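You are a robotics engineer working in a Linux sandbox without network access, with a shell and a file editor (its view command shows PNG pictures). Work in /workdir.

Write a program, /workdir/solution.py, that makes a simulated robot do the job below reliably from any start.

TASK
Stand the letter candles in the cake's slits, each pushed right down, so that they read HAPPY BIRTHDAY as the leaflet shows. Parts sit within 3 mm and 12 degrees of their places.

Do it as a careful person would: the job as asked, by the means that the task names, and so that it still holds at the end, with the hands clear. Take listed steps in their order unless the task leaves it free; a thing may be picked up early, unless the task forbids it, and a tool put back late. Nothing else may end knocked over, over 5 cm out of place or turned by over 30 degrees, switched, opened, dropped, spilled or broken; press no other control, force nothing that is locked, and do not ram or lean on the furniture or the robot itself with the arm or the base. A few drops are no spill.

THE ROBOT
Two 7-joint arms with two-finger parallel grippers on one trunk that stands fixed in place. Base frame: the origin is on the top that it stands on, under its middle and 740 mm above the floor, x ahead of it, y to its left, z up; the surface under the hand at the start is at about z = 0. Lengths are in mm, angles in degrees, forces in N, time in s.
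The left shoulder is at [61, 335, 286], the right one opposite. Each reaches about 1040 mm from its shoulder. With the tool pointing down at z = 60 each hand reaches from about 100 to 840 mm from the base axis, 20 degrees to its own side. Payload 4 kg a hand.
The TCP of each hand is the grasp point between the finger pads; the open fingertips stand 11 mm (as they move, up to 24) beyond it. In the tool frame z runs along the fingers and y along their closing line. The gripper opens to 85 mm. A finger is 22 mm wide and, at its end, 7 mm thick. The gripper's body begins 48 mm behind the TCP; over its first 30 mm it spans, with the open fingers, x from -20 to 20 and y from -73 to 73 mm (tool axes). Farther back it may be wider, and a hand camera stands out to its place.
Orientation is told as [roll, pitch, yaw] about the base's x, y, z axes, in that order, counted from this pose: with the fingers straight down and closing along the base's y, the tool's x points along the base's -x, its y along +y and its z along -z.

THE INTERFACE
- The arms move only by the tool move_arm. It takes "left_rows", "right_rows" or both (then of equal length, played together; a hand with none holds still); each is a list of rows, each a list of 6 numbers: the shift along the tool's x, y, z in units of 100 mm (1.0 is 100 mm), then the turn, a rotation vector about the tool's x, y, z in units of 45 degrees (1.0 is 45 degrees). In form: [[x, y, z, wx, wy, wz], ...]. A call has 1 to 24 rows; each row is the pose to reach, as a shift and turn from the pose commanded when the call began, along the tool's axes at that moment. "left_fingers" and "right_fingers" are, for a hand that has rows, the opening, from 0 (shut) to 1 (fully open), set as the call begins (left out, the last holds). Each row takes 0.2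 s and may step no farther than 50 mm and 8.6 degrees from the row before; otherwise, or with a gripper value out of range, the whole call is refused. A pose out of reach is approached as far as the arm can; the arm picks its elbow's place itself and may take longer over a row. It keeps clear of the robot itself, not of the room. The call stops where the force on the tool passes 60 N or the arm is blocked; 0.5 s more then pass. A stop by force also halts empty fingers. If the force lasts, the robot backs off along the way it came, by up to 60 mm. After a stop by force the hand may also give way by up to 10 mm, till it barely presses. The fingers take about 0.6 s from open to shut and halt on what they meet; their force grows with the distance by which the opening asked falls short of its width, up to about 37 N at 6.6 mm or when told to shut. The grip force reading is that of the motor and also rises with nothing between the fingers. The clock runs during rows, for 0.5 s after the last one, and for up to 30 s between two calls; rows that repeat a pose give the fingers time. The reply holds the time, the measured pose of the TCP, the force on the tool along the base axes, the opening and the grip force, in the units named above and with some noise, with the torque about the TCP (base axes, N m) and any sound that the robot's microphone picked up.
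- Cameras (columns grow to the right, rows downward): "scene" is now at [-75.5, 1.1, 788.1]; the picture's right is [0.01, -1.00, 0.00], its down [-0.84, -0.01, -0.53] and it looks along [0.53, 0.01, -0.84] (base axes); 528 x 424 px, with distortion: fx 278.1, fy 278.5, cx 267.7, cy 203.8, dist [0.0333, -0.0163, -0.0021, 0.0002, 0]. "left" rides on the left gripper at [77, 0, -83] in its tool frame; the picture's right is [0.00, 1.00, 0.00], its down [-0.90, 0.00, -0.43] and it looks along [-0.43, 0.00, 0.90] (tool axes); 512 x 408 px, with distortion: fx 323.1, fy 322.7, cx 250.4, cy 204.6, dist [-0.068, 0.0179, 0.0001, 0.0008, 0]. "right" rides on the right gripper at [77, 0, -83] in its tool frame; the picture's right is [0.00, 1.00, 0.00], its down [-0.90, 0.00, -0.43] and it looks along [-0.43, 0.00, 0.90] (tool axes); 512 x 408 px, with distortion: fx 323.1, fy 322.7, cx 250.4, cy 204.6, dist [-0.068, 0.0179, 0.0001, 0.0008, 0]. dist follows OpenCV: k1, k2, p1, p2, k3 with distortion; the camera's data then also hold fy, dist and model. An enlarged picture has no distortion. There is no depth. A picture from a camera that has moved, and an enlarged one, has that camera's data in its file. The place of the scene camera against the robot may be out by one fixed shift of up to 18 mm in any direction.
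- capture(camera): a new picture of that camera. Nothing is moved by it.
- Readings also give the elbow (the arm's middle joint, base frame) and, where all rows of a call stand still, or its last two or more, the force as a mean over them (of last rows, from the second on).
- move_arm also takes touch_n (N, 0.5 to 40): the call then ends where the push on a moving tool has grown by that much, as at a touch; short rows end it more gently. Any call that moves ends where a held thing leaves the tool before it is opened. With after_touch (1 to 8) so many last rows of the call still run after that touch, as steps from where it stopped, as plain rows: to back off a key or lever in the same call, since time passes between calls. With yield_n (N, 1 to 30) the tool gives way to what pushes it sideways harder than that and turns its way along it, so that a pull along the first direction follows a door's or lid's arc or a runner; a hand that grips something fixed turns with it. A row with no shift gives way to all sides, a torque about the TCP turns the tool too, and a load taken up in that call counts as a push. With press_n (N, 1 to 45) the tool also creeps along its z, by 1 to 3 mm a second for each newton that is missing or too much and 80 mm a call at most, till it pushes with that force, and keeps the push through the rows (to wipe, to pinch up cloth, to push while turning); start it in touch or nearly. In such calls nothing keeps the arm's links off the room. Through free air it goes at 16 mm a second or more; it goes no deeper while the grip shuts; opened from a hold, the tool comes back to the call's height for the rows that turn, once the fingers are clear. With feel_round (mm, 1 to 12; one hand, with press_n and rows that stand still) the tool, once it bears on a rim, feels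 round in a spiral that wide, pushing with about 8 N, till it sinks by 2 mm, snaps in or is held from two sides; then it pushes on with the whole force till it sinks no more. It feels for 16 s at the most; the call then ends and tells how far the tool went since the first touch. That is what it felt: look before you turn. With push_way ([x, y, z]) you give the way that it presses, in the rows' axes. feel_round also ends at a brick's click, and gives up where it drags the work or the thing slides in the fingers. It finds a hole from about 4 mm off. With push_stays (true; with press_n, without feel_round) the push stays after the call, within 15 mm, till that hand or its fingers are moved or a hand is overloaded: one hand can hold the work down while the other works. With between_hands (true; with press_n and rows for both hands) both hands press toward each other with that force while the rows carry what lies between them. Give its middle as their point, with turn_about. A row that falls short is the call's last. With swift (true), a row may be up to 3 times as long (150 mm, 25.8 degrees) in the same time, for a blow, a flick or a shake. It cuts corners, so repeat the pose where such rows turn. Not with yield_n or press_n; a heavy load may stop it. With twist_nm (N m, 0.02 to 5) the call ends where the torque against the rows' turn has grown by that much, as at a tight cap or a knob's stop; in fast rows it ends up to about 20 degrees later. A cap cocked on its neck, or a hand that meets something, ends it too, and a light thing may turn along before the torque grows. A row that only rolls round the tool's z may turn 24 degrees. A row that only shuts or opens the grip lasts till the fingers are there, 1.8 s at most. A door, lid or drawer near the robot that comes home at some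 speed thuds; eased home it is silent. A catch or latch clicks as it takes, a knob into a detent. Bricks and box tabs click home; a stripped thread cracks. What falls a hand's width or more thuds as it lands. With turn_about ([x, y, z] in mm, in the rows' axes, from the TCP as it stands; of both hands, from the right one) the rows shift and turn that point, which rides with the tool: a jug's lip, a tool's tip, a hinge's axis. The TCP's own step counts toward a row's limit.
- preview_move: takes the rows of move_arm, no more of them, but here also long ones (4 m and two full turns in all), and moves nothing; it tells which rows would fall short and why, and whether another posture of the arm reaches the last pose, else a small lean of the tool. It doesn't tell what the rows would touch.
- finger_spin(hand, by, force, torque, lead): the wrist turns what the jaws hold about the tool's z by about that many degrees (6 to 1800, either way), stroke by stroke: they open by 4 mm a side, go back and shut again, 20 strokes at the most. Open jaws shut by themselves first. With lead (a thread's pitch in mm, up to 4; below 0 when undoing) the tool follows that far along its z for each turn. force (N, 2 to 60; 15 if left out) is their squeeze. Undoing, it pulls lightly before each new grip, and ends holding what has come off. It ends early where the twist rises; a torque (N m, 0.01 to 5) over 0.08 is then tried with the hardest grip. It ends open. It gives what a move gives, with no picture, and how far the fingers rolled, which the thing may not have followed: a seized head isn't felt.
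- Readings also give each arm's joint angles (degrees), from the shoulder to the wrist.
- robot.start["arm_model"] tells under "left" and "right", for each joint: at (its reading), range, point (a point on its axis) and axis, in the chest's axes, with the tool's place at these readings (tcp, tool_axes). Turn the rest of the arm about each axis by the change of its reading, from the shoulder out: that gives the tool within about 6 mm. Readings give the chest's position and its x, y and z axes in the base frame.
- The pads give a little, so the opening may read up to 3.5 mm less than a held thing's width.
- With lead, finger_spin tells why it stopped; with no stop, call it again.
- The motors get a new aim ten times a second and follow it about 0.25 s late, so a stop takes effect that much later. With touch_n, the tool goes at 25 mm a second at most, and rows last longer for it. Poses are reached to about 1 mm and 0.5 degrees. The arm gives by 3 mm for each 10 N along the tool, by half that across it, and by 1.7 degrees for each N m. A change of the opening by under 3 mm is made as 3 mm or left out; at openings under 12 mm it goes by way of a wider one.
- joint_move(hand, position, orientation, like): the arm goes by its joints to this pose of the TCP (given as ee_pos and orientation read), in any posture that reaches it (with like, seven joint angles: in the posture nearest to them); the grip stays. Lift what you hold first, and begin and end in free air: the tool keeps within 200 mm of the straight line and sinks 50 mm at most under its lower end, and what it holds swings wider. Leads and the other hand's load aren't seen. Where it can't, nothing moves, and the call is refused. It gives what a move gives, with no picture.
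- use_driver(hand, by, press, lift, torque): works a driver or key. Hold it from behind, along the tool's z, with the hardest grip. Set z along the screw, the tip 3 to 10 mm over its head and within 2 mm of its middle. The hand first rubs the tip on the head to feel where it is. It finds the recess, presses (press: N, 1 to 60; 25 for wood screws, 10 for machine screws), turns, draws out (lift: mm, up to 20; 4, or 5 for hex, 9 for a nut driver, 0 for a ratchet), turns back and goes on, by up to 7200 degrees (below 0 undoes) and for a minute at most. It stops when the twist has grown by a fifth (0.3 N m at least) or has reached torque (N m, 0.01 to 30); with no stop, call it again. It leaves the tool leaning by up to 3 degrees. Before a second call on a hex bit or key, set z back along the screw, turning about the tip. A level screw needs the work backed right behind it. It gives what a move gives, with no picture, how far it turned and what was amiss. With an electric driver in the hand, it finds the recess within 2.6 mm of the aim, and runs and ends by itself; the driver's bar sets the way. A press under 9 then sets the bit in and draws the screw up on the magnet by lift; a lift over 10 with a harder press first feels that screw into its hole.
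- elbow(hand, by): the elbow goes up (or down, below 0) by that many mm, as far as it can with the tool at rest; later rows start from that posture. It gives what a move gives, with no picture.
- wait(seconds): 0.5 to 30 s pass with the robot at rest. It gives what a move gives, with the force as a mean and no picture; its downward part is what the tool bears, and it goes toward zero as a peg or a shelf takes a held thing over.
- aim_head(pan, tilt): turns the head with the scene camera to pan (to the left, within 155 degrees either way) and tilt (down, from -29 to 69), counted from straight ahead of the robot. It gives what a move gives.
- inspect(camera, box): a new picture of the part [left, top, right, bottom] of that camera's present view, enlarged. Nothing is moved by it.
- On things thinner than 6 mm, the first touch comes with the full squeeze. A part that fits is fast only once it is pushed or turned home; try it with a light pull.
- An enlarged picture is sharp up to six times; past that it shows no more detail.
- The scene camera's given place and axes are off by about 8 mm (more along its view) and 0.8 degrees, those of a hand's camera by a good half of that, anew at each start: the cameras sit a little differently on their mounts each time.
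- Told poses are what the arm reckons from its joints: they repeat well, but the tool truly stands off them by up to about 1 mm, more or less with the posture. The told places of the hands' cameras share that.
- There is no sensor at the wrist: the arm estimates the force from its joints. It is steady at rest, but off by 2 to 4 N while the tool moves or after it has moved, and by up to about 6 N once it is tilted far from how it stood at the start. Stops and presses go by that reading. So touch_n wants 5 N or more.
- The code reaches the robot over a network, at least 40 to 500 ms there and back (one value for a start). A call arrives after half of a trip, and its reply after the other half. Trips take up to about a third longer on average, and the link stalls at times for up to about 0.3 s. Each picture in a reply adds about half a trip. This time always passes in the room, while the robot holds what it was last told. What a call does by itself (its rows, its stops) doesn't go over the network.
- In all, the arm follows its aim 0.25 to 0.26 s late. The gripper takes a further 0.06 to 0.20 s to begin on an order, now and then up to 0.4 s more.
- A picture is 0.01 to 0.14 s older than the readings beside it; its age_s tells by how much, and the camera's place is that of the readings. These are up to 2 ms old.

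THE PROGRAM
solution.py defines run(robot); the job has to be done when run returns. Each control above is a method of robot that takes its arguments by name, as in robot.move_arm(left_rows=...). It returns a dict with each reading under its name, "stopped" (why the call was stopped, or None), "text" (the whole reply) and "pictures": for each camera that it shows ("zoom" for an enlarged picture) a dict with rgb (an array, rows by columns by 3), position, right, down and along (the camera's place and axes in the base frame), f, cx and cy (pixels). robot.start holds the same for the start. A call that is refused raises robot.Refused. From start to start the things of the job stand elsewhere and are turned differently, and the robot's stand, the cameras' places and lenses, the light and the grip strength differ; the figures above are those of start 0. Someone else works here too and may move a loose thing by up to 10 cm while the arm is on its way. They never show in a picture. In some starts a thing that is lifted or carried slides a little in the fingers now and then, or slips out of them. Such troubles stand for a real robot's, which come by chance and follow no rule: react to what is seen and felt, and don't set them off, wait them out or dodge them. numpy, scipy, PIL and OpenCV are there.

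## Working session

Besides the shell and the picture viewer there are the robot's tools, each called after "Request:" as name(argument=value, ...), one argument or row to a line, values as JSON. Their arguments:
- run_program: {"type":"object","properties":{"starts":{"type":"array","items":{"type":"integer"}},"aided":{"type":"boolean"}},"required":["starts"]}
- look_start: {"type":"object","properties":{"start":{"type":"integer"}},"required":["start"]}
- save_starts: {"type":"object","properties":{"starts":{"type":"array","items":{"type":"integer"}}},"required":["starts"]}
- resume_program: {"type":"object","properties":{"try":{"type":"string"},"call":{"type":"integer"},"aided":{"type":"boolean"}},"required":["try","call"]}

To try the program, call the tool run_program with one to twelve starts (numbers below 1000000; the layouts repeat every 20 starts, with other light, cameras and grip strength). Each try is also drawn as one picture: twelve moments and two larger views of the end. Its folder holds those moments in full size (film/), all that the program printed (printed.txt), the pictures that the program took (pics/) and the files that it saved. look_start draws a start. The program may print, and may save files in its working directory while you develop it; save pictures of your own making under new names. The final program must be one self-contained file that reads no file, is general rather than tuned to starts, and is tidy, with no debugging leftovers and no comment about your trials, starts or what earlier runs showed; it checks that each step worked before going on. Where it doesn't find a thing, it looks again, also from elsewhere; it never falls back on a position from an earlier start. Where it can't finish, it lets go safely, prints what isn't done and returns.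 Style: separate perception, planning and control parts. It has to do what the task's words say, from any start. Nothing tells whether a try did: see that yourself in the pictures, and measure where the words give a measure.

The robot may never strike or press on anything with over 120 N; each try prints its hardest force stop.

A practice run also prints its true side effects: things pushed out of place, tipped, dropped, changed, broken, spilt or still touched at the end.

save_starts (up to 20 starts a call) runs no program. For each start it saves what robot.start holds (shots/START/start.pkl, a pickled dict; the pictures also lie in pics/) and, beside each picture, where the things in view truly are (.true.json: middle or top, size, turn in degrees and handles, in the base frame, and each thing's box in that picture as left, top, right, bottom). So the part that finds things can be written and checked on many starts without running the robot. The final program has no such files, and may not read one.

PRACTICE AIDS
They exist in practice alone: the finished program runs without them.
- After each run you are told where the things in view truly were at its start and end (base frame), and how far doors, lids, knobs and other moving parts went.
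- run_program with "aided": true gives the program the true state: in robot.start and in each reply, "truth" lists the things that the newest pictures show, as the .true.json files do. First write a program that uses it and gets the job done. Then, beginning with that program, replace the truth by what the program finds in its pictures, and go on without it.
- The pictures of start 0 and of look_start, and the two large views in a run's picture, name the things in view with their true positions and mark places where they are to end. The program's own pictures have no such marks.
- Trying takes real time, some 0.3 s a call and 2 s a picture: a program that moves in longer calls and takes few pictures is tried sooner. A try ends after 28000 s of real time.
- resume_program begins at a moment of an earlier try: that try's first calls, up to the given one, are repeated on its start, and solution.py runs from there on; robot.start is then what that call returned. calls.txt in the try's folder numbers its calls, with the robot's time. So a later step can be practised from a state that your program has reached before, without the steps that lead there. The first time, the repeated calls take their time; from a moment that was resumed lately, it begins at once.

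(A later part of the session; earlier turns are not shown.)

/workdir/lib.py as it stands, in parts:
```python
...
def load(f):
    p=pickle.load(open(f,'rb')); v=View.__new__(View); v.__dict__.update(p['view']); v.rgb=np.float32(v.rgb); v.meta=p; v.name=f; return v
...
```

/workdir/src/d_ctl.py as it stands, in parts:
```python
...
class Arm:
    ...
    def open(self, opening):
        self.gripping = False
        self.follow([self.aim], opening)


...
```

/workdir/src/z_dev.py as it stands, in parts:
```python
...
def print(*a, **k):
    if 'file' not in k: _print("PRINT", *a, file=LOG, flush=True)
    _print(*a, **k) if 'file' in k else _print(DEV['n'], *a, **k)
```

```bash
cd /workdir && awk '/PRINT dev: letting/{f=1} f' runs/017_start0/log.txt | cut -c1-260 | head -150
```

```text
PRINT dev: letting go of P [395.1 242.8  34.2]
112 move_arm left t=190.4 [395.0, 242.3, 179.3] [0.1, 0.1, 88.6] J[12, 15, -3, 116, 1, 50, 76] F[2.0, 0.8, 0.1] g=26.4  heard: thud
113 move_arm left t=191.6 [395.0, 242.3, 179.3] [0.1, 0.1, 88.6] J[12, 15, -3, 116, 1, 50, 76] F[1.9, 0.9, -0.1] g=0.0 
PRINT Looking again: the candle is not in the fingers.
114 joint_move left t=195.7 [224.6, 624.8, 229.8] [0.1, 0.2, 179.9] J[-60, 9, 2, 112, -1, 59, 62] F[0.0, 0.5, -0.3] g=0.0 
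   @116 find_cake (406.1,-11.5,62.3 y-84.6) [ 8  7 24 24 24 24 24 24 24 24 24 24 24]
   @116 find_cake (400.9,-12.0,62.1 y95.4) [4 4 4 4 4 0 2 4 4 2 1 1 0]
   @116 read_slit 0 survey H q=0.81 h=0.5
   @116 read_slit 1 survey A q=0.92 h=0.2
   @117 find_blocks (339.5,271.8,27.8 y-92.0) (334.2,-321.6,27.8 y-100.0)
   @118 find_standing A0.95(302.7,254.6,27.8 y-92.0) R0.93(382.7,252.6,27.8 y-92.0) B0.90(304.3,298.2,27.8 y-92.0) Y0.90(381.6,208.7,27.8 y-92.0) H0.90(305.0,342.3,27.8 y-92.0) P0.78(384.9,279.9,27.8 y-92.0)
   @119 find_standing P0.96(391.7,-269.2,27.8 y-100.0) Y0.95(304.3,-295.3,27.8 y-100.0) I0.94(373.4,-355.1,27.8 y-100.0) T0.93(313.5,-252.1,27.8 y-100.0) D0.83(382.7,-312.1,27.8 y-100.0)
   @122 fallen_spots P [[410.0, -278.0, 18.0], [323.0, -167.0, 18.0]] true [([394.0, 272.0, 38.0], 90, -106.0), ([393.0, -269.0, 34.0], 0, -102.0)]
   @122 fallen_spots P [[410.0, -277.0, 18.0], [402.0, 287.0, 18.0]] true [([394.0, 272.0, 38.0], 90, -106.0), ([393.0, -269.0, 34.0], 0, -102.0)]
   @122 fallen_spots P [[404.0, 293.0, 18.0]] true [([394.0, 272.0, 38.0], 90, -106.0), ([393.0, -269.0, 34.0], 0, -102.0)]
123 joint_move left t=210.2 [380.0, 306.2, 180.0] [0.0, -10.2, -40.1] J[-5, 7, -2, 127, -10, 39, -130] F[1.6, 0.0, 0.5] g=0.0 
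124 move_arm left t=211.5 [380.1, 306.3, 180.0] [0.0, -10.2, -40.1] J[-5, 7, -2, 127, -10, 39, -130] F[1.5, -0.1, 0.6] g=0.0 
126 joint_move left t=223.4 [387.3, 262.6, 180.0] [0.0, -10.0, 60.2] J[19, 12, -2, 120, 14, 47, 90] F[-0.3, -0.7, 0.5] g=0.0 
127 move_arm left t=224.8 [388.4, 262.7, 179.9] [0.0, -10.0, 60.2] J[19, 12, -2, 120, 14, 47, 90] F[0.0, -0.3, 0.3] g=0.0 
129 joint_move left t=229.8 [429.1, 277.9, 180.0] [0.1, -10.0, 160.1] J[10, 24, 0, 102, 2, 64, 10] F[-0.5, -1.0, -0.9] g=0.0 
130 move_arm left t=231.1 [429.0, 277.6, 180.2] [0.1, -9.9, 160.0] J[10, 24, 0, 102, 2, 64, 10] F[-0.6, -1.0, -0.6] g=0.0 
   @131 fit_fallen P q=0.90 centre [394.  273.8  37.9] up [ 0.  1. -0.] true [([394.0, 272.0, 38.0], 90, -106.0), ([393.0, -269.0, 34.0], 0, -102.0)]
   @131 plan_spike_grip left (393.9,253.9,60.4 y-90.1)
132 joint_move left t=238.3 [393.7, 254.7, 180.4] [-0.1, 0.7, 90.0] J[11, 14, -1, 116, -1, 49, 78] F[0.3, 0.6, -0.1] g=0.0 
133 move_arm left t=239.7 [394.1, 254.8, 104.8] [0.0, 0.7, 90.1] J[11, 23, -1, 123, 0, 34, 78] F[1.1, 0.4, 0.3] g=16.0 
134 move_arm left t=244.4 [394.2, 254.4, 83.6] [0.0, 0.7, 90.1] J[12, 26, 0, 124, -1, 30, 79] F[0.8, 0.5, 0.4] g=16.0 stopped in row 20 (left hand): the force on the tool changed by as much as was asked; the commanded pose now l
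PRINT Looking again: the fingers can't get at the fallen P.
135 move_arm left t=245.6 [393.8, 254.3, 180.0] [-0.2, 0.7, 90.0] J[11, 14, -1, 117, -1, 49, 78] F[0.7, 0.1, -0.2] g=16.0 
136 joint_move left t=249.6 [224.7, 625.1, 229.6] [-0.2, 0.0, -179.8] J[-60, 9, 1, 112, 0, 59, 61] F[-0.3, -0.9, -0.5] g=16.0 
   @138 find_cake (406.1,-11.5,62.3 y-84.6) [ 8  7 24 24 24 24 24 24 24 24 24 24 24]
   @138 find_cake (400.9,-12.0,62.1 y95.3) [4 4 4 4 4 0 2 4 4 2 1 1 0]
   @138 read_slit 0 survey H q=0.81 h=0.5
   @138 read_slit 1 survey A q=0.92 h=0.2
   @139 find_blocks (339.5,271.8,27.8 y-92.0) (334.2,-321.6,27.8 y-100.0)
   @140 find_standing A0.95(302.7,254.6,27.8 y-92.0) R0.93(382.7,252.6,27.8 y-92.0) B0.91(304.3,298.2,27.8 y-92.0) Y0.90(381.6,208.7,27.8 y-92.0) H0.90(305.0,342.5,27.8 y-92.0) P0.78(384.9,279.9,27.8 y-92.0)
   @141 find_standing P0.96(391.7,-269.2,27.8 y-100.0) Y0.95(304.3,-295.3,27.8 y-100.0) I0.94(373.4,-355.1,27.8 y-100.0) T0.93(313.5,-252.1,27.8 y-100.0) D0.83(382.7,-312.1,27.8 y-100.0)
   @144 fallen_spots P [[410.0, -278.0, 18.0], [323.0, -167.0, 18.0]] true [([394.0, 272.0, 38.0], 90, 90.0), ([393.0, -269.0, 34.0], 0, -102.0)]
   @144 fallen_spots P [[410.0, -277.0, 18.0], [402.0, 287.0, 18.0]] true [([394.0, 272.0, 38.0], 90, 90.0), ([393.0, -269.0, 34.0], 0, -102.0)]
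   @144 fallen_spots P [[404.0, 293.0, 18.0]] true [([394.0, 272.0, 38.0], 90, 90.0), ([393.0, -269.0, 34.0], 0, -102.0)]
145 joint_move left t=264.1 [380.3, 305.8, 180.0] [0.0, -10.0, -40.1] J[-5, 7, -3, 127, -10, 39, -130] F[2.0, 0.3, 0.2] g=16.0 
146 move_arm left t=265.3 [380.3, 305.9, 180.0] [0.0, -10.0, -40.1] J[-5, 7, -3, 127, -10, 39, -130] F[2.2, 0.2, 0.1] g=16.0 
148 joint_move left t=277.3 [387.2, 262.7, 180.2] [0.1, -10.2, 60.1] J[19, 12, -2, 120, 14, 47, 89] F[0.2, -0.8, -1.1] g=16.0 
149 move_arm left t=278.5 [387.3, 262.7, 180.3] [0.1, -10.2, 60.1] J[19, 12, -2, 120, 14, 47, 89] F[0.3, -0.6, -1.1] g=16.0 
151 joint_move left t=283.5 [428.4, 277.9, 179.9] [0.2, -9.9, 160.0] J[9, 24, 0, 102, 2, 64, 10] F[-0.4, 0.9, -0.3] g=16.0 
152 move_arm left t=284.8 [428.5, 277.9, 180.0] [0.2, -9.9, 160.0] J[9, 24, 0, 102, 2, 64, 10] F[-0.4, 0.8, -0.4] g=16.0 
   @153 fit_fallen P q=0.89 centre [394.  274.1  37.4] up [-0.  1. -0.] true [([394.0, 272.0, 38.0], 90, 90.0), ([393.0, -269.0, 34.0], 0, -102.0)]
   @153 plan_spike_grip left (394.0,254.0,59.5 y-90.0)
154 joint_move left t=291.9 [394.2, 254.1, 179.8] [0.1, 0.3, 89.9] J[11, 14, -1, 116, 0, 50, 78] F[0.5, 0.1, -0.1] g=16.0 
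155 move_arm left t=293.3 [394.1, 253.9, 104.3] [0.1, 0.2, 89.9] J[11, 23, -2, 122, 1, 34, 77] F[0.1, -0.3, -0.9] g=16.0 
156 move_arm left t=297.8 [394.0, 254.0, 83.4] [0.1, 0.2, 89.9] J[11, 26, -2, 124, 1, 30, 77] F[0.4, 1.0, 1.2] g=16.0 stopped in row 19 (left hand): the force on the tool changed by as much as was asked; the commanded pose now l
PRINT Looking again: the fingers can't get at the fallen P.
157 move_arm left t=299.1 [393.0, 254.4, 180.4] [-0.1, 0.3, 89.9] J[10, 14, -3, 116, 0, 49, 77] F[-0.4, 0.1, 0.6] g=16.0 
158 joint_move left t=303.1 [225.0, 625.4, 229.6] [-0.1, 0.0, 179.8] J[-58, 9, 3, 112, 0, 59, 62] F[0.6, 0.5, 0.6] g=16.0 
   @160 find_cake (406.1,-11.5,62.3 y-84.6) [ 8  7 24 24 24 24 24 24 24 24 24 24 24]
   @160 find_cake (400.9,-12.0,62.1 y95.4) [4 4 4 4 4 0 2 4 4 2 1 1 0]
   @160 read_slit 0 survey H q=0.82 h=0.5
   @160 read_slit 1 survey A q=0.92 h=0.2
   @161 find_blocks (88.4,-857.8,27.8 y-152.0) (339.5,271.8,27.8 y-92.0)
   @163 find_standing A0.95(302.7,254.6,27.8 y-92.0) R0.93(382.7,252.6,27.8 y-92.0) B0.90(304.3,298.2,27.8 y-92.0) H0.90(305.1,342.4,27.8 y-92.0) Y0.90(381.6,208.7,27.8 y-92.0) P0.78(384.9,279.9,27.8 y-92.0)
164 joint_move left t=310.6 [330.3, 300.1, 329.9] [-0.1, 0.0, 179.7] J[2, -5, -4, 107, 0, 78, -5] F[0.3, 0.8, 0.4] g=16.0 
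   @165 find_blocks (413.8,-101.5,27.8 y-160.0) (94.5,-256.1,27.8 y-124.0)
168 joint_move left t=315.1 [330.1, -0.5, 330.1] [-0.1, 0.0, 179.7] J[49, 16, -3, 83, 1, 81, -51] F[-0.1, 0.3, 1.2] g=16.0 
   @169 find_blocks (272.3,-493.2,27.8 y-176.0) (443.2,-439.8,27.8 y-160.0)
172 joint_move left t=325.6 [329.7, 300.1, 329.4] [0.0, 0.0, 59.9] J[8, -5, 2, 107, 0, 78, 114] F[1.4, 0.2, 0.0] g=16.0 
   @173 find_blocks (346.0,-40.0,27.8 y-180.0) (458.0,-136.0,27.8 y-180.0)
176 joint_move left t=330.8 [224.6, 625.5, 230.4] [0.0, 0.1, 180.0] J[-61, 9, 0, 112, 0, 59, 61] F[1.0, -0.2, -1.4] g=16.0 
177 joint_move right t=335.0 [330.3, -300.1, 330.1] [0.1, 0.0, 179.8] J[1, -5, -5, 107, 0, 78, -6] F[2.2, -2.1, -0.3] g=22.0 
   @178 find_blocks (189.6,-809.4,27.8 y-148.0) (355.2,-762.9,27.8 y-144.0)
181 joint_move right t=339.4 [329.4, 0.6, 329.9] [0.2, 0.0, 179.9] J[49, 16, -3, 83, 1, 81, -52] F[2.3, -1.5, -0.8] g=22.0 
   @182 find_blocks (304.6,-480.2,27.8 y-172.0) (384.7,-590.1,27.8 y-172.0)
185 joint_move right t=349.9 [329.8, -299.7, 329.6] [-0.1, 0.1, -60.3] J[7, -5, 1, 107, 0, 78, 114] F[1.4, -2.1, -0.1] g=22.0 
   @186 find_blocks (575.4,42.6,27.8 y-20.0) (403.9,94.6,27.8 y-8.0)
189 joint_move right t=355.1 [225.0, -625.5, 229.9] [0.2, 0.1, -179.8] J[-59, 9, 2, 112, 0, 59, 62] F[1.5, -1.6, -1.3] g=22.0 
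   @192 fallen_spots P [[410.0, -278.0, 18.0]] true [([394.0, 272.0, 38.0], 90, 90.0), ([393.0, -269.0, 34.0], 0, -102.0)]
   @192 fallen_spots P [[410.0, -277.0, 18.0], [402.0, 287.0, 18.0]] true [([394.0, 272.0, 38.0], 90, 90.0), ([393.0, -269.0, 34.0], 0, -102.0)]
   @192 fallen_spots P [[404.0, 293.0, 18.0]] true [([394.0, 272.0, 38.0], 90, 90.0), ([393.0, -269.0, 34.0], 0, -102.0)]
193 joint_move left t=366.0 [380.4, 306.1, 180.1] [0.1, -10.0, -40.2] J[-6, 7, -4, 127, -10, 39, -130] F[1.4, 0.0, 0.3] g=16.0 
194 move_arm left t=367.2 [380.4, 306.2, 180.1] [0.1, -10.0, -40.2] J[-6, 7, -4, 127, -10, 39, -130] F[1.3, 0.1, 0.3] g=16.0 
196 joint_move left t=379.2 [387.2, 263.1, 180.1] [-0.1, -10.0, 60.3] J[18, 12, -2, 120, 14, 47, 89] F[0.1, -0.9, -0.3] g=16.0 
197 move_arm left t=380.4 [387.9, 262.7, 180.0] [-0.1, -10.0, 59.8] J[18, 12, -3, 120, 14, 47, 90] F[1.5, -0.4, 0.9] g=16.0 
199 joint_move left t=385.4 [428.4, 277.8, 179.8] [-0.1, -9.8, 160.1] J[10, 24, 2, 102, 2, 63, 10] F[0.4, -0.7, -0.4] g=16.0 
200 move_arm left t=386.7 [428.4, 277.7, 179.9] [-0.1, -9.8, 160.1] J[10, 24, 2, 102, 2, 63, 10] F[0.5, -0.7, -0.4] g=16.0 
   @201 fit_fallen P q=0.92 centre [394.  273.8  37.3] up [ 0.  1. -0.] true [([394.0, 272.0, 38.0], 90, 90.0), ([393.0, -269.0, 34.0], 0, -102.0)]
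   @201 plan_spike_grip left (393.8,253.7,59.4 y-90.4)
202 joint_move left t=393.5 [393.7, 254.2, 179.8] [0.0, 0.1, 89.8] J[10, 14, -2, 116, 1, 49, 77] F[1.7, 0.1, 0.7] g=16.0 
203 move_arm left t=394.9 [393.9, 253.6, 104.6] [0.1, 0.1, 89.3] J[12, 23, -1, 122, 0, 35, 78] F[0.7, 0.3, 1.3] g=16.0 
204 move_arm left t=399.5 [394.2, 253.4, 83.3] [0.1, 0.1, 89.3] J[12, 26, -1, 124, 0, 30, 78] F[1.6, 0.4, 1.4] g=16.0 stopped in row 20 (left hand): the force on the tool changed by as much as was asked; the commanded pose now l
PRINT Looking again: the fingers can't get at the fallen P.
205 move_arm left t=400.7 [393.3, 253.6, 180.3] [-0.1, 0.2, 89.3] J[11, 14, -2, 116, 0, 49, 78] F[1.0, 1.0, 0.0] g=16.0 
206 joint_move left t=404.8 [224.8, 625.6, 229.5] [0.0, -0.1, -180.0] J[-59, 9, 3, 112, 0, 59, 62] F[-0.2, -0.4, 0.5] g=16.0 
   @208 find_cake (406.1,-11.5,62.3 y-84.6) [ 8  7 24 24 24 24 24 24 24 24 24 24 24]
   @208 find_cake (400.9,-12.0,62.1 y95.3) [4 4 4 4 4 0 2 4 4 2 1 1 0]
   @208 read_slit 0 survey H q=0.81 h=0.5
   @208 read_slit 1 survey A q=0.92 h=0.2
   @209 find_blocks (88.4,-857.8,27.8 y-152.0) (339.5,271.8,27.8 y-92.0)
   @211 find_standing A0.95(302.7,254.6,27.8 y-92.0) R0.93(382.7,252.5,27.8 y-92.0) H0.91(305.0,342.3,27.8 y-92.0) B0.90(304.3,298.2,27.8 y-92.0) Y0.90(381.6,208.7,27.8 y-92.0) P0.78(384.9,279.9,27.8 y-92.0)
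212 joint_move left t=412.1 [329.9, 300.3, 330.1] [-0.1, -0.1, 180.0] J[2, -5, -4, 107, 0, 78, -6] F[0.1, -0.3, -0.4] g=16.0 
   @213 find_blocks (353.7,-126.3,27.8 y-164.0) (132.4,-246.2,27.8 y-120.0)
216 joint_move left t=416.5 [330.0, -0.3, 329.9] [-0.1, -0.1, 179.9] J[48, 16, -3, 83, 1, 81, -51] F[0.9, 0.2, 0.2] g=16.0 
   @217 find_blocks (433.9,-594.4,27.8 y-164.0) (490.7,-410.1,27.8 y-156.0)
220 joint_move left t=426.9 [329.7, 300.1, 330.2] [0.0, 0.0, 60.0] J[8, -5, 2, 107, 0, 78, 114] F[0.7, 0.1, 0.4] g=16.0 
   @221 find_blocks (271.8,-28.1,27.8 y-176.0) (479.1,-125.9,27.8 y-176.0)
224 joint_move left t=432.1 [224.7, 625.2, 230.5] [0.0, 0.2, -179.9] J[-59, 9, 3, 112, -1, 59, 62] F[1.3, 0.8, -0.7] g=16.0 
225 joint_move right t=436.3 [329.4, -299.7, 330.1] [0.1, 0.1, -179.8] J[0, -5, -6, 107, 0, 78, -5] F[1.2, -0.8, 0.9] g=22.0 
   @226 find_blocks (205.7,-827.6,27.8 y-148.0) (336.0,-789.4,27.8 y-136.0)
229 joint_move right t=440.6 [330.4, 0.4, 329.7] [0.2, 0.1, -179.9] J[49, 16, -2, 83, 1, 81, -51] F[0.9, -0.1, 0.6] g=22.0 
   @230 find_blocks (289.1,-504.1,27.8 y-176.0) (299.4,-651.7,27.8 y-176.0)
233 joint_move right t=450.9 [329.4, -299.6, 329.9] [0.2, -0.1, -60.0] J[7, -5, 1, 107, 0, 78, 114] F[-0.1, -0.7, 1.5] g=22.0 
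   @234 find_blocks (480.2,90.8,27.8 y-12.0) (336.0,-323.1,27.8 y-104.0)
   @236 find_standing I0.95(373.6,-355.0,27.8 y-104.0) D0.94(382.8,-312.5,27.8 y-104.0) T0.94(314.0,-252.2,27.8 y-104.0) Y0.90(304.7,-294.9,27.8 y-104.0) P0.87(392.2,-269.2,27.8 y-104.0)
   @236 plan_move ===== 2 P right side 1 lean -0
237 joint_move right t=464.6 [391.8, -269.4, 179.7] [0.0, -0.1, 76.1] J[11, 14, 2, 117, -1, 49, -113] F[2.1, -1.3, 1.1] g=22.0 
   @238 fit_standing P q=0.94 (391.3,-268.3,27.8 y-102.0) moved [-0.6 -1.1  2. ]
239 move_arm right t=466.3 [391.2, -268.9, 98.1] [0.2, -0.1, 78.0] J[11, 23, 1, 124, -1, 33, -111] F[0.9, -1.2, 3.1] g=26.0 
   @240 fit_standing P q=0.95 (391.3,-268.6,27.8 y-102.0) moved [ 0.2 -0.   0. ]
241 move_arm right t=468.7 [391.5, -268.4, 59.8] [0.2, -0.1, 78.0] J[11, 29, 1, 126, -2, 25, -110] F[0.6, -1.2, 2.8] g=26.0 
242 move_arm right t=469.9 [391.9, -268.5, 60.3] [0.1, -0.1, 78.0] J[11, 29, 2, 126, -2, 25, -110] F[2.7, -0.4, 4.2] g=8.1 
243 move_arm right t=471.1 [391.4, -268.7, 73.8] [0.4, -0.1, 78.0] J[11, 27, 2, 125, -2, 28, -110] F[-0.2, -1.5, -0.8] g=8.1 
245 move_arm right t=472.9 [391.4, -268.0, 180.0] [0.2, -0.1, 78.0] J[11, 14, 1, 117, 0, 50, -112] F[-1.3, -1.6, 1.6] g=8.1 
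246 joint_move right t=475.1 [437.9, -8.4, 179.6] [0.2, -0.1, 95.3] J[41, 32, 1, 87, -1, 61, -124] F[1.7, -3.2, 0.4] g=8.1 
   @247 refine_cake (405.8,-11.4,62.5 y-84.7) moved [-0.1 -0.2 -0. ] [ 0  7 24 24 24 24 24 24 24 24 24 24  7]
248 move_arm right t=476.6 [437.6, -7.9, 131.4] [0.1, -0.2, 95.3] J[41, 35, 1, 91, -1, 53, -124] F[1.2, -0.9, -0.6] g=8.1 
   @249 refine_cake (405.8,-11.2,62.5 y-84.6) moved [-0.1  0.   0. ] [ 0  0 23 24 24  0 20 24 24 24 24 24  0]
   @250 measure_slide P [-0.3 -0.   0.2] true [-1.   0.5 -0.1]
251 move_arm right t=478.3 [438.3, -8.4, 120.7] [-0.2, 0.0, 95.3] J[41, 36, 1, 92, -1, 51, -124] F[0.7, -0.8, 1.9] g=8.1 
252 move_arm right t=482.9 [438.4, -8.8, 111.4] [-0.2, -0.1, 95.3] J[41, 37, 1, 93, -1, 50, -124] F[1.1, -2.4, 1.0] g=8.1 
253 move_arm right t=485.5 [438.2, -8.7, 98.1] [-0.2, -0.1, 95.3] J[41, 38, 1, 94, -1, 48, -124] F[0.7, -1.3, 3.1] g=8.1 
254 move_arm right t=488.0 [438.1, -8.7, 96.3] [-0.2, -0.1, 95.3] J[41, 38, 1, 94, -1, 48, -124] F[0.3, -0.4, -0.1] g=8.1 stopped in row 10 (right hand): the force on the tool changed by as much as was asked; the commanded pose now 
   lowered to [ 0.7  0.5  0.2  0.2 -0.  -0.1] fingers 0.5 0.6
255 move_arm right t=489.2 [438.2, -8.7, 96.2] [0.3, -0.1, 95.3] J[41, 39, 1, 93, -1, 48, -124] F[-0.3, -0.9, 0.5] g=22.4 
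256 move_arm right t=490.5 [438.1, -7.8, 134.3] [0.2, -0.1, 95.3] J[41, 35, 1, 91, -1, 54, -124] F[1.5, -0.6, 0.4] g=22.4 
   @257 fit_in_slit P q=0.94 h=-0.5
   @257 plan_move ===== 4 Y right side 1 lean -10
258 move_arm right t=491.6 [437.4, -7.9, 180.6] [0.2, -0.2, 95.3] J[41, 32, 2, 87, -1, 61, -124] F[0.1, -2.9, 0.7] g=22.4 
259 joint_move right t=494.1 [310.3, -273.1, 179.9] [-0.2, 9.8, 76.3] J[23, 8, 1, 126, 10, 52, -132] F[1.4, -2.2, 2.0] g=22.4 
   @260 fit_standing Y q=0.97 (303.0,-294.8,27.8 y-101.5) moved [ 0.3 -1.6  2.5]
261 move_arm right t=495.7 [303.3, -292.2, 98.9] [0.0, 10.1, 78.5] J[22, 18, 3, 136, 14, 32, -133] F[-0.1, 0.3, 0.4] g=26.4 
   @262 fit_standing Y q=0.96 (303.3,-295.3,27.8 y-101.5) moved [0.4 0.4 0. ]
263 move_arm right t=498.1 [302.8, -293.2, 60.5] [0.1, 10.1, 78.5] J[24, 25, 6, 138, 16, 23, -135] F[1.6, -0.2, -0.1] g=26.4 
264 move_arm right t=499.3 [302.8, -293.2, 60.6] [0.0, 10.1, 78.5] J[24, 25, 6, 138, 16, 23, -135] F[1.5, -1.3, 0.0] g=8.1 
265 move_arm right t=500.5 [303.7, -293.5, 74.9] [0.0, 10.1, 78.5] J[23, 22, 5, 137, 16, 26, -134] F[1.2, -2.6, -0.2] g=8.1 
267 move_arm right t=502.3 [303.2, -292.8, 179.7] [0.0, 10.1, 78.5] J[22, 6, 3, 128, 11, 51, -128] F[0.6, 0.1, -1.3] g=8.1 
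268 joint_move right t=505.0 [441.7, -50.9, 179.7] [0.1, 10.3, 95.4] J[42, 33, 1, 86, 8, 67, -129] F[2.7, -2.6, -0.7] g=8.1 
   @269 refine_cake (405.7,-11.4,62.5 y-84.6) moved [ 0. -0.  0.] [ 5  0  0 22 24  0  0 24 24 24 24 24 24]
270 move_arm right t=506.6 [442.9, -66.2, 131.2] [0.1, 10.2, 95.3] J[41, 36, 2, 92, 9, 59, -129] F[3.9, -1.4, 0.0] g=8.1 
   @271 refine_cake (405.7,-11.6,62.5 y-84.7) moved [ 0.2 -0.  -0. ] [ 6  3  3  0 22  0  0  0  0 24 24 24 24]
   @272 measure_slide Y [ 0.2  0.  -0.1] true [-0.2 -0.   0.4]
273 move_arm right t=508.2 [444.2, -66.1, 121.6] [0.1, 10.2, 95.3] J[41, 37, 2, 92, 9, 57, -129] F[0.7, -0.7, 2.0] g=8.1 
274 move_arm right t=513.0 [443.5, -66.6, 112.2] [0.1, 10.2, 95.3] J[41, 37, 2, 93, 9, 56, -129] F[0.5, -0.7, -0.1] g=8.1 
275 move_arm right t=515.6 [443.6, -66.0, 99.2] [0.1, 10.2, 95.3] J[41, 38, 2, 94, 9, 54, -130] F[0.9, -2.4, 0.5] g=8.1 
```

View /workdir/runs/017_start0/film.png

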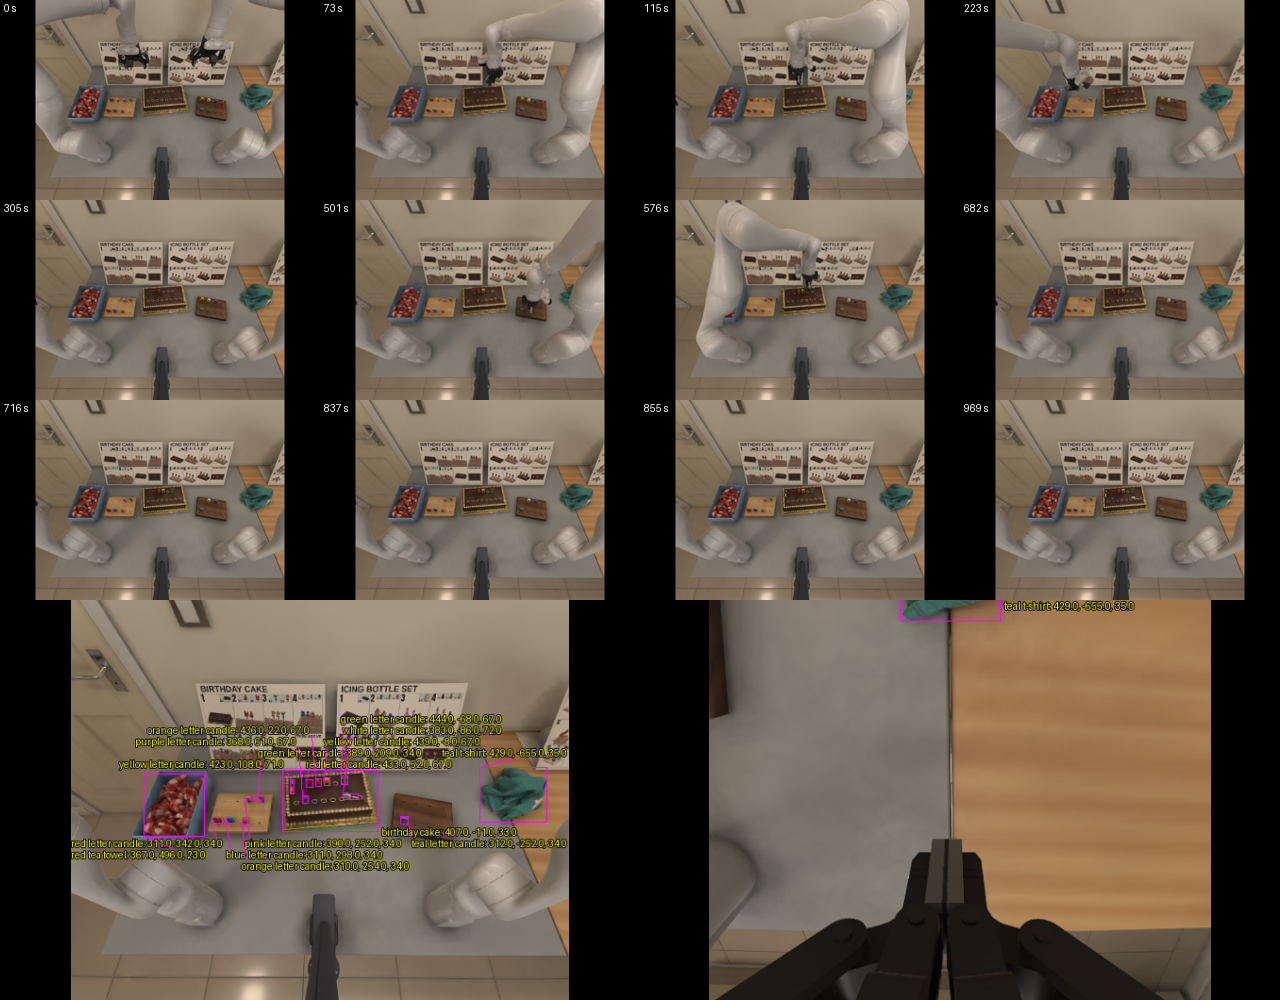

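```bash
cd /workdir && awk '/^275 /{f=1} f' runs/017_start0/log.txt | grep -v "joint_move" | cut -c1-200 | head -130
```

```text
275 move_arm right t=515.6 [443.6, -66.0, 99.2] [0.1, 10.2, 95.3] J[41, 38, 2, 94, 9, 54, -130] F[0.9, -2.4, 0.5] g=8.1 
276 move_arm right t=519.0 [443.7, -66.0, 96.6] [0.1, 10.2, 95.3] J[41, 39, 2, 94, 9, 54, -130] F[1.4, 0.6, -1.5] g=8.1 stopped in row 12 (right hand): the force on the tool changed by as much as was 
   lowered to [-0.3  0.7  0.2 -0.1 -0.1 -0.1] fingers 0.55 0.6
277 move_arm right t=520.3 [443.7, -66.0, 96.6] [0.1, 9.7, 95.3] J[41, 38, 2, 94, 8, 53, -129] F[0.3, -0.4, -1.2] g=22.4 
278 move_arm right t=521.5 [443.0, -66.1, 135.0] [-0.3, 9.9, 95.3] J[41, 35, 2, 92, 8, 58, -129] F[1.1, 0.1, -0.1] g=22.4 
   @279 fit_in_slit Y q=0.95 h=0.3
   @279 plan_move ===== 3 P right side 1 lean 15
280 move_arm right t=522.5 [442.5, -66.4, 180.2] [-0.3, 9.8, 95.3] J[42, 32, 2, 89, 8, 65, -128] F[-0.4, -0.6, -0.6] g=22.4 
   @282 fit_standing P q=0.90 (392.0,272.2,27.8 y-93.5) moved [ 7.4  7.4 -1.5]
283 move_arm right t=526.2 [391.7, 269.1, 98.9] [0.0, -15.1, 86.5] J[58, 52, 2, 65, -11, 50, -145] F[1.3, -1.7, -0.8] g=26.4 
   @284 fit_standing P q=0.78 (392.1,270.9,27.8 y-93.0) moved [1.4 0.1 0.5]
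285 move_arm right t=528.5 [391.9, 267.2, 61.0] [0.1, -15.0, 87.0] J[58, 55, 1, 67, -12, 46, -143] F[0.5, -2.1, 1.0] g=26.4 
286 move_arm right t=530.0 [391.7, 267.5, 61.6] [0.0, -15.1, 87.0] J[58, 55, 1, 67, -12, 46, -143] F[0.1, -1.8, 0.0] g=12.3 
287 move_arm right t=531.0 [391.8, 267.4, 61.4] [0.0, -15.1, 87.0] J[58, 55, 1, 67, -12, 46, -143] F[0.2, -0.8, 0.0] g=26.8 
PRINT Looking again: the fingers didn't shut on the candle as they should.
288 move_arm right t=532.2 [392.2, 267.1, 180.5] [0.0, -15.1, 87.0] J[59, 48, 3, 59, -11, 61, -146] F[1.1, -0.3, -1.7] g=26.8 
   @293 find_cake (406.1,-11.4,62.3 y-84.6) [ 9  7 13 24 21 24 24 24 24 24 24 24 24]
   @293 find_cake (400.9,-11.9,62.0 y95.3) [4 4 4 4 4 0 2 4 4 1 1 1 0]
   @293 read_slit 0 survey H q=0.81 h=0.2
   @293 read_slit 1 survey A q=0.92 h=0.2
   @293 read_slit 2 survey P q=0.92 h=0.5
   @293 read_slit 4 survey Y q=0.93 h=0.5
   @294 find_blocks (330.3,-320.9,27.8 y-100.0) (343.5,271.7,27.8 y-92.0)
   @295 find_standing T0.93(311.4,-252.1,27.8 y-100.0) I0.93(372.2,-354.8,27.8 y-100.0) D0.85(381.1,-311.7,27.8 y-100.0)
   @296 find_standing A0.95(307.4,253.6,27.8 y-92.0) R0.92(387.2,252.1,27.8 y-92.0) B0.92(308.6,297.7,27.8 y-92.0) H0.90(309.0,341.5,27.8 y-92.0) Y0.90(386.2,208.1,27.8 y-92.0) P0.76(382.6,278.6,27.8 
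   @296 plan_move ===== 3 P left side -1 lean -0
   @298 fit_standing P q=0.85 (391.6,286.4,27.8 y-81.5) moved [-8.1  8.7 10.5]
299 move_arm left t=558.8 [391.9, 286.3, 97.6] [0.1, -0.2, -81.6] J[10, 23, 3, 124, -3, 32, -103] F[-0.2, -0.1, -0.1] g=26.0 
   @300 fit_standing P q=0.83 (391.0,290.0,27.8 y-80.0) moved [-3.6 -0.1  1.5]
301 move_arm left t=561.2 [391.0, 290.2, 59.6] [0.0, -0.3, -80.0] J[9, 29, 3, 127, -4, 25, -102] F[0.8, 0.3, 0.3] g=26.0 
302 move_arm left t=562.4 [391.0, 290.1, 59.7] [0.0, -0.3, -80.0] J[9, 29, 3, 127, -4, 24, -102] F[0.8, 0.2, 0.2] g=8.1 
303 move_arm left t=563.7 [391.1, 290.3, 74.2] [0.0, -0.3, -80.0] J[9, 26, 4, 126, -4, 27, -102] F[0.5, -0.6, -0.5] g=8.1 
305 move_arm left t=565.5 [391.1, 289.5, 179.7] [0.0, -0.3, -80.0] J[11, 13, 6, 118, -2, 49, -104] F[1.4, -0.3, -0.8] g=8.1 
   @308 refine_cake (407.0,-11.6,62.5 y-84.6) moved [0.3 1.  0. ] [ 9  5  3 24 18  0  0 24 24 24 24 24 24]
309 move_arm left t=570.8 [441.3, -38.2, 130.6] [-0.1, -0.3, -84.6] J[44, 39, 1, 84, -1, 57, -138] F[0.5, 0.7, 0.5] g=8.1 
   @310 refine_cake (406.9,-11.7,62.5 y-84.6) moved [ 0.1 -0.2  0. ] [ 4  6  4 23  0  0  0 24 24 24 24 24 20]
   @311 measure_slide P [ 0.3 -0.   0.2] true [19.7 -0.1  5.1]
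312 move_arm left t=572.4 [441.5, -38.7, 122.9] [-0.1, -0.5, -84.6] J[44, 40, 1, 85, -1, 55, -138] F[-0.4, 0.2, 3.7] g=8.1 
313 move_arm left t=575.9 [442.5, -38.9, 119.8] [-0.1, -0.8, -84.7] J[44, 40, 1, 85, -1, 55, -138] F[0.0, 0.5, 3.6] g=8.1 stopped in row 14 (left hand): the force on the tool changed by as much as was
314 move_arm left t=577.1 [442.8, -38.1, 120.6] [0.1, 0.2, -84.6] J[45, 40, 1, 84, -1, 56, -138] F[-0.1, 1.3, 2.7] g=8.1 
315 move_arm left t=580.3 [443.2, -38.4, 119.1] [0.2, -0.3, -84.6] J[44, 40, 1, 85, -1, 55, -138] F[0.8, 0.9, 2.6] g=8.1 stopped in row 13 (left hand): the force on the tool changed by as much as was 
316 move_arm left t=581.5 [439.5, -38.0, 120.6] [0.1, -0.1, -84.3] J[45, 40, 1, 85, -1, 55, -139] F[0.5, -0.3, 2.1] g=8.1 
317 move_arm left t=584.5 [439.9, -38.3, 119.2] [0.2, -0.3, -84.3] J[45, 40, 2, 85, -1, 55, -139] F[0.7, 0.3, 2.0] g=8.1 stopped in row 11 (left hand): the force on the tool changed by as much as was 
318 move_arm left t=585.7 [440.8, -40.2, 119.9] [-0.1, 0.0, -84.9] J[45, 40, 1, 84, -1, 56, -138] F[0.8, 1.1, 2.8] g=8.1 
319 move_arm left t=589.0 [441.3, -40.8, 119.0] [-0.1, -0.3, -84.9] J[45, 40, 1, 84, -1, 55, -138] F[1.2, 0.3, 3.8] g=8.1 stopped in row 13 (left hand): the force on the tool changed by as much as was
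320 move_arm left t=590.2 [441.1, -35.3, 120.3] [0.0, 0.0, -84.4] J[45, 40, 2, 85, -1, 55, -138] F[-0.2, -0.8, 2.0] g=8.1 
321 move_arm left t=593.4 [442.0, -36.1, 119.4] [0.1, -0.4, -84.4] J[44, 40, 2, 85, -2, 55, -138] F[-1.0, -0.8, 3.8] g=8.1 stopped in row 13 (left hand): the force on the tool changed by as much as wa
322 move_arm left t=594.6 [441.0, -41.6, 119.6] [-0.1, 0.0, -84.7] J[45, 40, 2, 84, -1, 56, -138] F[0.4, 0.8, 2.6] g=8.1 
323 move_arm left t=596.9 [441.7, -42.3, 119.5] [-0.1, -0.2, -84.8] J[45, 40, 2, 84, -2, 56, -138] F[0.2, 0.3, 3.1] g=8.1 stopped in row 8 (left hand): the force on the tool changed by as much as was 
324 move_arm left t=598.1 [440.4, -32.9, 120.8] [-0.1, -0.3, -84.3] J[44, 39, 2, 86, -2, 55, -138] F[0.2, 0.1, 2.7] g=8.1 
325 move_arm left t=601.4 [441.1, -33.6, 118.8] [-0.1, -0.3, -84.3] J[44, 40, 2, 86, -2, 55, -138] F[-0.2, -0.1, 5.3] g=8.1 stopped in row 13 (left hand): the force on the tool changed by as much as w
   lowered to [-4.8 -0.1 23.3 -0.1 -0.   0.3] fingers 0.05 0.5
PRINT dev: insertion took 15 calls [-4.8 -0.1 23.3]
PRINT Looking again: the P didn't enter its slit.
326 move_arm left t=602.4 [440.3, -33.3, 178.6] [-0.1, -0.1, -84.3] J[45, 35, 2, 81, -2, 64, -138] F[1.1, -0.2, 0.4] g=8.1 
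   @331 find_cake (405.9,-11.2,59.3 y-84.7) [ 8  8 13 24 21 24 24 24 24 24 24 24 24]
   @331 find_cake (411.2,-10.7,59.3 y95.4) [4 4 4 4 4 0 2 4 4 0 0 0 0]
   @331 read_slit 0 survey H q=0.80 h=-0.2
   @331 read_slit 1 survey A q=0.88 h=0.2
   @331 read_slit 2 survey P q=0.93 h=0.2
   @331 read_slit 4 survey Y q=0.93 h=0.5
   @332 find_blocks (330.3,-320.9,27.8 y-100.0) (343.5,271.7,27.8 y-92.0)
   @333 find_standing T0.93(311.4,-252.1,27.8 y-100.0) I0.93(372.2,-354.8,27.8 y-100.0) D0.85(381.1,-311.7,27.8 y-100.0)
   @334 find_standing A0.95(307.4,253.6,27.8 y-92.0) B0.92(308.6,297.7,27.8 y-92.0) H0.90(309.0,341.5,27.8 y-92.0) R0.90(387.2,252.0,27.8 y-92.0) Y0.90(386.2,208.1,27.8 y-92.0)
   @338 refine_cake (407.2,-10.0,62.5 y-84.5) moved [-0.9  3.5  0.1] [ 3  3  0  6  3  0  0  7  9 20 19  9  6]
PRINT Looking again: the slit for the P is not where it was.
   @343 find_cake (405.9,-11.2,59.3 y-84.7) [ 8  8 13 24 21 24 24 24 24 24 24 24 24]
   @343 find_cake (411.3,-10.7,59.3 y95.4) [4 4 4 4 4 0 2 4 4 0 0 0 0]
   @343 read_slit 0 survey H q=0.80 h=-0.2
   @343 read_slit 1 survey A q=0.88 h=0.2
   @343 read_slit 2 survey P q=0.93 h=0.2
   @343 read_slit 4 survey Y q=0.93 h=0.5
   @344 find_blocks (330.3,-320.9,27.8 y-100.0) (343.5,271.7,27.8 y-92.0)
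   @345 find_standing T0.93(311.4,-252.1,27.8 y-100.0) I0.93(372.2,-354.8,27.8 y-100.0) D0.85(381.1,-311.7,27.8 y-100.0)
   @346 find_standing A0.95(307.4,253.6,27.8 y-92.0) B0.92(308.6,297.7,27.8 y-92.0) H0.91(309.0,341.5,27.8 y-92.0) R0.90(387.2,252.0,27.8 y-92.0) Y0.90(386.2,208.1,27.8 y-92.0)
348 move_arm left t=657.6 [390.4, 289.8, 94.8] [0.1, -0.4, -79.8] J[7, 23, 1, 125, -2, 31, -105] F[0.3, -0.1, -0.3] g=8.1 
   @349 measure_slide P [ 0.2 -0.   0.1] true [19.   0.2  4.9]
350 move_arm left t=659.0 [390.6, 290.3, 84.8] [0.1, -0.4, -79.8] J[7, 25, 1, 126, -2, 29, -105] F[0.8, 0.0, -0.5] g=8.1 
351 move_arm left t=663.9 [390.6, 290.1, 74.1] [0.1, -0.4, -79.8] J[7, 26, 1, 126, -2, 27, -104] F[0.1, -0.2, 1.0] g=8.1 
352 move_arm left t=666.5 [391.2, 290.4, 62.1] [0.1, -0.4, -79.8] J[7, 28, 1, 127, -2, 25, -104] F[0.9, -0.2, 0.8] g=8.1 
353 move_arm left t=669.5 [390.7, 290.3, 59.5] [-0.3, -0.3, -80.3] J[7, 29, 1, 126, -2, 25, -104] F[0.3, 0.3, 2.5] g=8.1 
   lowered to [-0.2 -0.4 -0.2 -0.3  0.  -0.3] fingers 0.18 0.45
354 move_arm left t=670.7 [390.6, 290.2, 58.4] [-0.3, -0.3, -80.3] J[7, 29, 1, 127, -2, 25, -104] F[0.6, 0.1, -0.5] g=22.4 
355 move_arm left t=671.9 [390.7, 290.3, 96.5] [-0.3, -0.3, -80.3] J[8, 23, 2, 125, -2, 32, -104] F[1.0, -0.2, -0.3] g=22.4 
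356 move_arm left t=672.9 [390.4, 290.4, 180.0] [-0.2, -0.3, -80.2] J[9, 13, 3, 118, -1, 49, -105] F[1.5, 0.6, 0.1] g=22.4 
   @359 find_cake (405.9,-11.2,59.3 y-84.7) [ 8  8 13 24 21 24 24 24 24 24 24 24 24]
   @359 find_cake (400.7,-11.8,59.1 y95.3) [4 4 4 4 4 0 2 4 4 2 1 1 0]
   @359 read_slit 0 survey H q=0.80 h=-0.2
   @359 read_slit 1 survey A q=0.88 h=0.2
   @359 read_slit 2 survey P q=0.91 h=0.2
   @359 read_slit 4 survey Y q=0.93 h=0.2
   @360 find_blocks (330.3,-320.9,27.8 y-100.0) (343.5,271.7,27.8 y-92.0)
   @361 find_standing T0.94(311.4,-252.1,27.8 y-100.0) I0.93(372.2,-354.8,27.8 y-100.0) D0.85(381.1,-311.7,27.8 y-100.0)
   @362 find_standing A0.95(307.4,253.5,27.8 y-92.0) B0.92(308.6,297.7,27.8 y-92.0) R0.92(387.2,252.1,27.8 y-92.0) H0.90(309.1,341.5,27.8 y-92.0) Y0.90(386.2,208.1,27.8 y-92.0) P0.76(382.9,278.7,27.8 
   @362 plan_move ===== 3 P right side -1 lean -10
   @366 fit_standing P q=0.83 (391.1,284.8,27.8 y-80.5) moved [-6.5  8.  11.5]
367 move_arm right t=696.2 [391.8, 282.3, 98.5] [0.0, 9.9, -80.4] J[56, 59, -6, 51, -2, 63, 41] F[2.1, 0.7, 1.3] g=26.8 
   @368 fit_standing P q=0.91 (390.9,288.6,27.8 y-81.0) moved [-3.7  0.4 -0.5]
369 move_arm right t=698.8 [390.9, 286.1, 60.9] [0.1, 10.0, -80.9] J[57, 61, -4, 52, -3, 59, 41] F[3.1, -3.1, 0.9] g=26.8 
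370 move_arm right t=700.0 [391.0, 286.0, 61.0] [0.1, 10.0, -80.9] J[57, 61, -4, 52, -3, 59, 41] F[2.7, -2.9, 0.8] g=8.1 
371 move_arm right t=701.2 [390.8, 286.4, 75.3] [0.1, 10.0, -80.9] J[57, 60, -4, 51, -3, 61, 41] F[3.2, -3.2, 0.3] g=8.1 
373 move_arm right t=703.0 [390.7, 286.6, 180.0] [0.1, 9.9, -80.9] J[57, 56, -5, 42, -2, 75, 40] F[2.5, -2.0, -0.2] g=8.1 
   @376 refine_cake (406.6,-10.2,62.5 y-84.6) moved [-0.7  2.8  0.1] [ 4  0  0  5  3  0  4  6 10 24 24 14  8]
PRINT Looking again: the slit for the P is not where it was.
   @381 find_cake (405.9,-11.2,59.3 y-84.7) [ 8  8 13 24 21 24 24 24 24 24 24 24 24]
   @381 find_cake (400.7,-11.7,59.1 y95.3) [4 4 4 4 4 0 2 4 4 2 2 1 0]
   @381 read_slit 0 survey H q=0.79 h=-0.2
   @381 read_slit 1 survey A q=0.88 h=0.5
   @381 read_slit 2 survey P q=0.91 h=0.2
   @381 read_slit 4 survey Y q=0.93 h=0.2
   @382 find_blocks (330.3,-320.9,27.8 y-100.0) (343.5,271.7,27.8 y-92.0)
   @383 find_standing T0.94(311.4,-252.1,27.8 y-100.0) I0.93(372.2,-354.8,27.8 y-100.0) D0.85(381.1,-311.7,27.8 y-100.0)
   @384 find_standing A0.95(307.4,253.6,27.8 y-92.0) B0.92(308.6,297.7,27.8 y-92.0) R0.91(387.2,252.0,27.8 y-92.0) H0.90(309.0,341.5,27.8 y-92.0) Y0.90(386.2,208.1,27.8 y-92.0)
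   @388 refine_cake (406.6,-9.9,62.5 y-84.6) moved [-1.   2.9  0.1] [ 4  0  0  6  3  0  5  6  9 23 24 11  7]
PRINT Looking again: the slit for the P is not where it was.
   @393 find_cake (405.9,-11.2,59.3 y-84.7) [ 8  8 13 24 21 24 24 24 24 24 24 24 24]
   @393 find_cake (400.7,-11.7,59.1 y95.3) [4 4 4 4 4 0 2 4 4 2 1 1 0]
   @393 read_slit 0 survey H q=0.80 h=-0.2
   @393 read_slit 1 survey A q=0.88 h=0.3
   @393 read_slit 2 survey P q=0.91 h=0.3
   @393 read_slit 4 survey Y q=0.93 h=0.3
   @394 find_blocks (83.3,-865.1,27.8 y-152.0) (330.3,-320.9,27.8 y-100.0)
   @396 find_standing T0.94(311.4,-252.1,27.8 y-100.0) I0.93(372.2,-354.8,27.8 y-100.0) D0.85(381.1,-311.7,27.8 y-100.0)
   @398 find_blocks (80.0,-270.5,27.8 y-124.0) (210.6,-226.6,27.8 y-116.0)
   @402 find_blocks (266.9,-473.6,27.8 y-176.0) (333.7,-601.3,27.8 y-172.0)
   @406 find_blocks (474.0,-60.0,27.8 y-180.0) (228.6,17.0,27.8 y-176.0)
   @411 find_blocks (215.4,-798.0,27.8 y-148.0) (518.7,-666.7,27.8 y-140.0)
   @415 find_blocks (340.0,-588.3,27.8 y-172.0) (353.5,-457.1,27.8 y-168.0)
   @419 find_blocks (397.7,107.5,27.8 y-4.0) (336.0,-323.1,27.8 y-104.0)
   @421 find_standing D0.98(381.5,-312.1,27.8 y-104.0) I0.95(372.7,-354.7,27.8 y-104.0) T0.93(312.3,-251.9,27.8 y-104.0)
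```

```bash
cd /workdir && ls shots | tr '\n' ' ' && ls shots/0 shots/0/pics && python - <<'EOF'
import json,glob,numpy as np
for s in range(20):
    f=glob.glob(f'shots/{s}/pics/*scene.true.json')
    if not f: continue
    t=json.load(open(f[0])); t=t if isinstance(t,list) else t.get('things',t)
    if s==0: print(t[0], [x['name'] for x in t])
    bl=[x for x in t if 'block' in x['name']]
    out=[]
    for b in bl:
        a=np.radians(b['yaw']);R=np.array([[np.cos(a),np.sin(a)],[-np.sin(a),np.cos(a)]])
        loc=[np.round(R@(np.array(c['centre'][:2])-b['centre'][:2])).astype(int).tolist() for c in t if 'letter' in c['name'] and np.hypot(*(np.array(c['centre'][:2])-b['centre'][:2]))<100]
        out.append((b['name'].split()[0],b['centre'][:2],b['yaw'],loc))
    print(s,out)
EOF
ls runs/017_start0 | grep survey | wc -l; ls runs/012_start108 | grep -v pkl
```

```text
0 1 10 11 12 13 14 15 16 17 18 19 2 3 4 5 6 7 8 9 shots/0:
pics
start.pkl

shots/0/pics:
000_left.json
000_left.png
000_left.true.json
000_right.json
000_right.png
000_right.true.json
000_scene.json
000_scene.png
000_scene.true.json
{'name': 'birthday cake', 'centre': [407.0, -11.0, 34.0], 'size': [320.0, 200.0, 68.0], 'yaw': -85.0, 'tilt': 0, 'foot_top_z': [0.0, 68.0], 'box': [224, 180, 325, 245]} ['birthday cake', 'red letter candle', 'yellow letter candle', 'pink letter candle', 'green letter candle', 'red letter candle', 'blue letter candle', 'orange letter candle', 'yellow letter candle', 'white letter candle', 'purple letter candle', 'orange letter candle', 'teal letter candle', 'green letter candle', 'candle leaflet', 'beech candle block']
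0 [('beech', [345.0, 276.0], -92.0, [[-66, 40], [-22, 40], [22, 40], [66, 40], [-66, -40], [-22, -40], [21, -40]])]
1 []
2 []
3 [('beech', [244.0, 326.0], -89.0, [[-66, 40], [-22, 39], [23, 40], [-66, -40], [-22, -41], [22, -40]])]
4 []
5 []
6 []
7 []
8 []
9 []
10 []
11 []
12 []
13 []
14 [('walnut', [323.0, -385.0], -94.0, [[-66, 40], [-22, 41], [22, 41], [65, 41], [-66, -40], [-22, -40]])]
15 []
16 [('beech', [338.0, 316.0], -84.0, [[-66, 39], [-22, 40], [22, 40], [66, 40], [-66, -40], [-21, -40], [22, -41]])]
17 [('beech', [343.0, 327.0], -105.0, [[-67, 40], [-23, 40], [22, 40], [66, 40], [-66, -40], [-21, -40], [22, -40]])]
18 [('walnut', [331.0, -422.0], -88.0, [[-66, 40], [-22, 40], [22, 40], [66, 41]])]
19 []
114
calls.txt
film
film.png
log.txt
pics
printed.txt
solution.py
```

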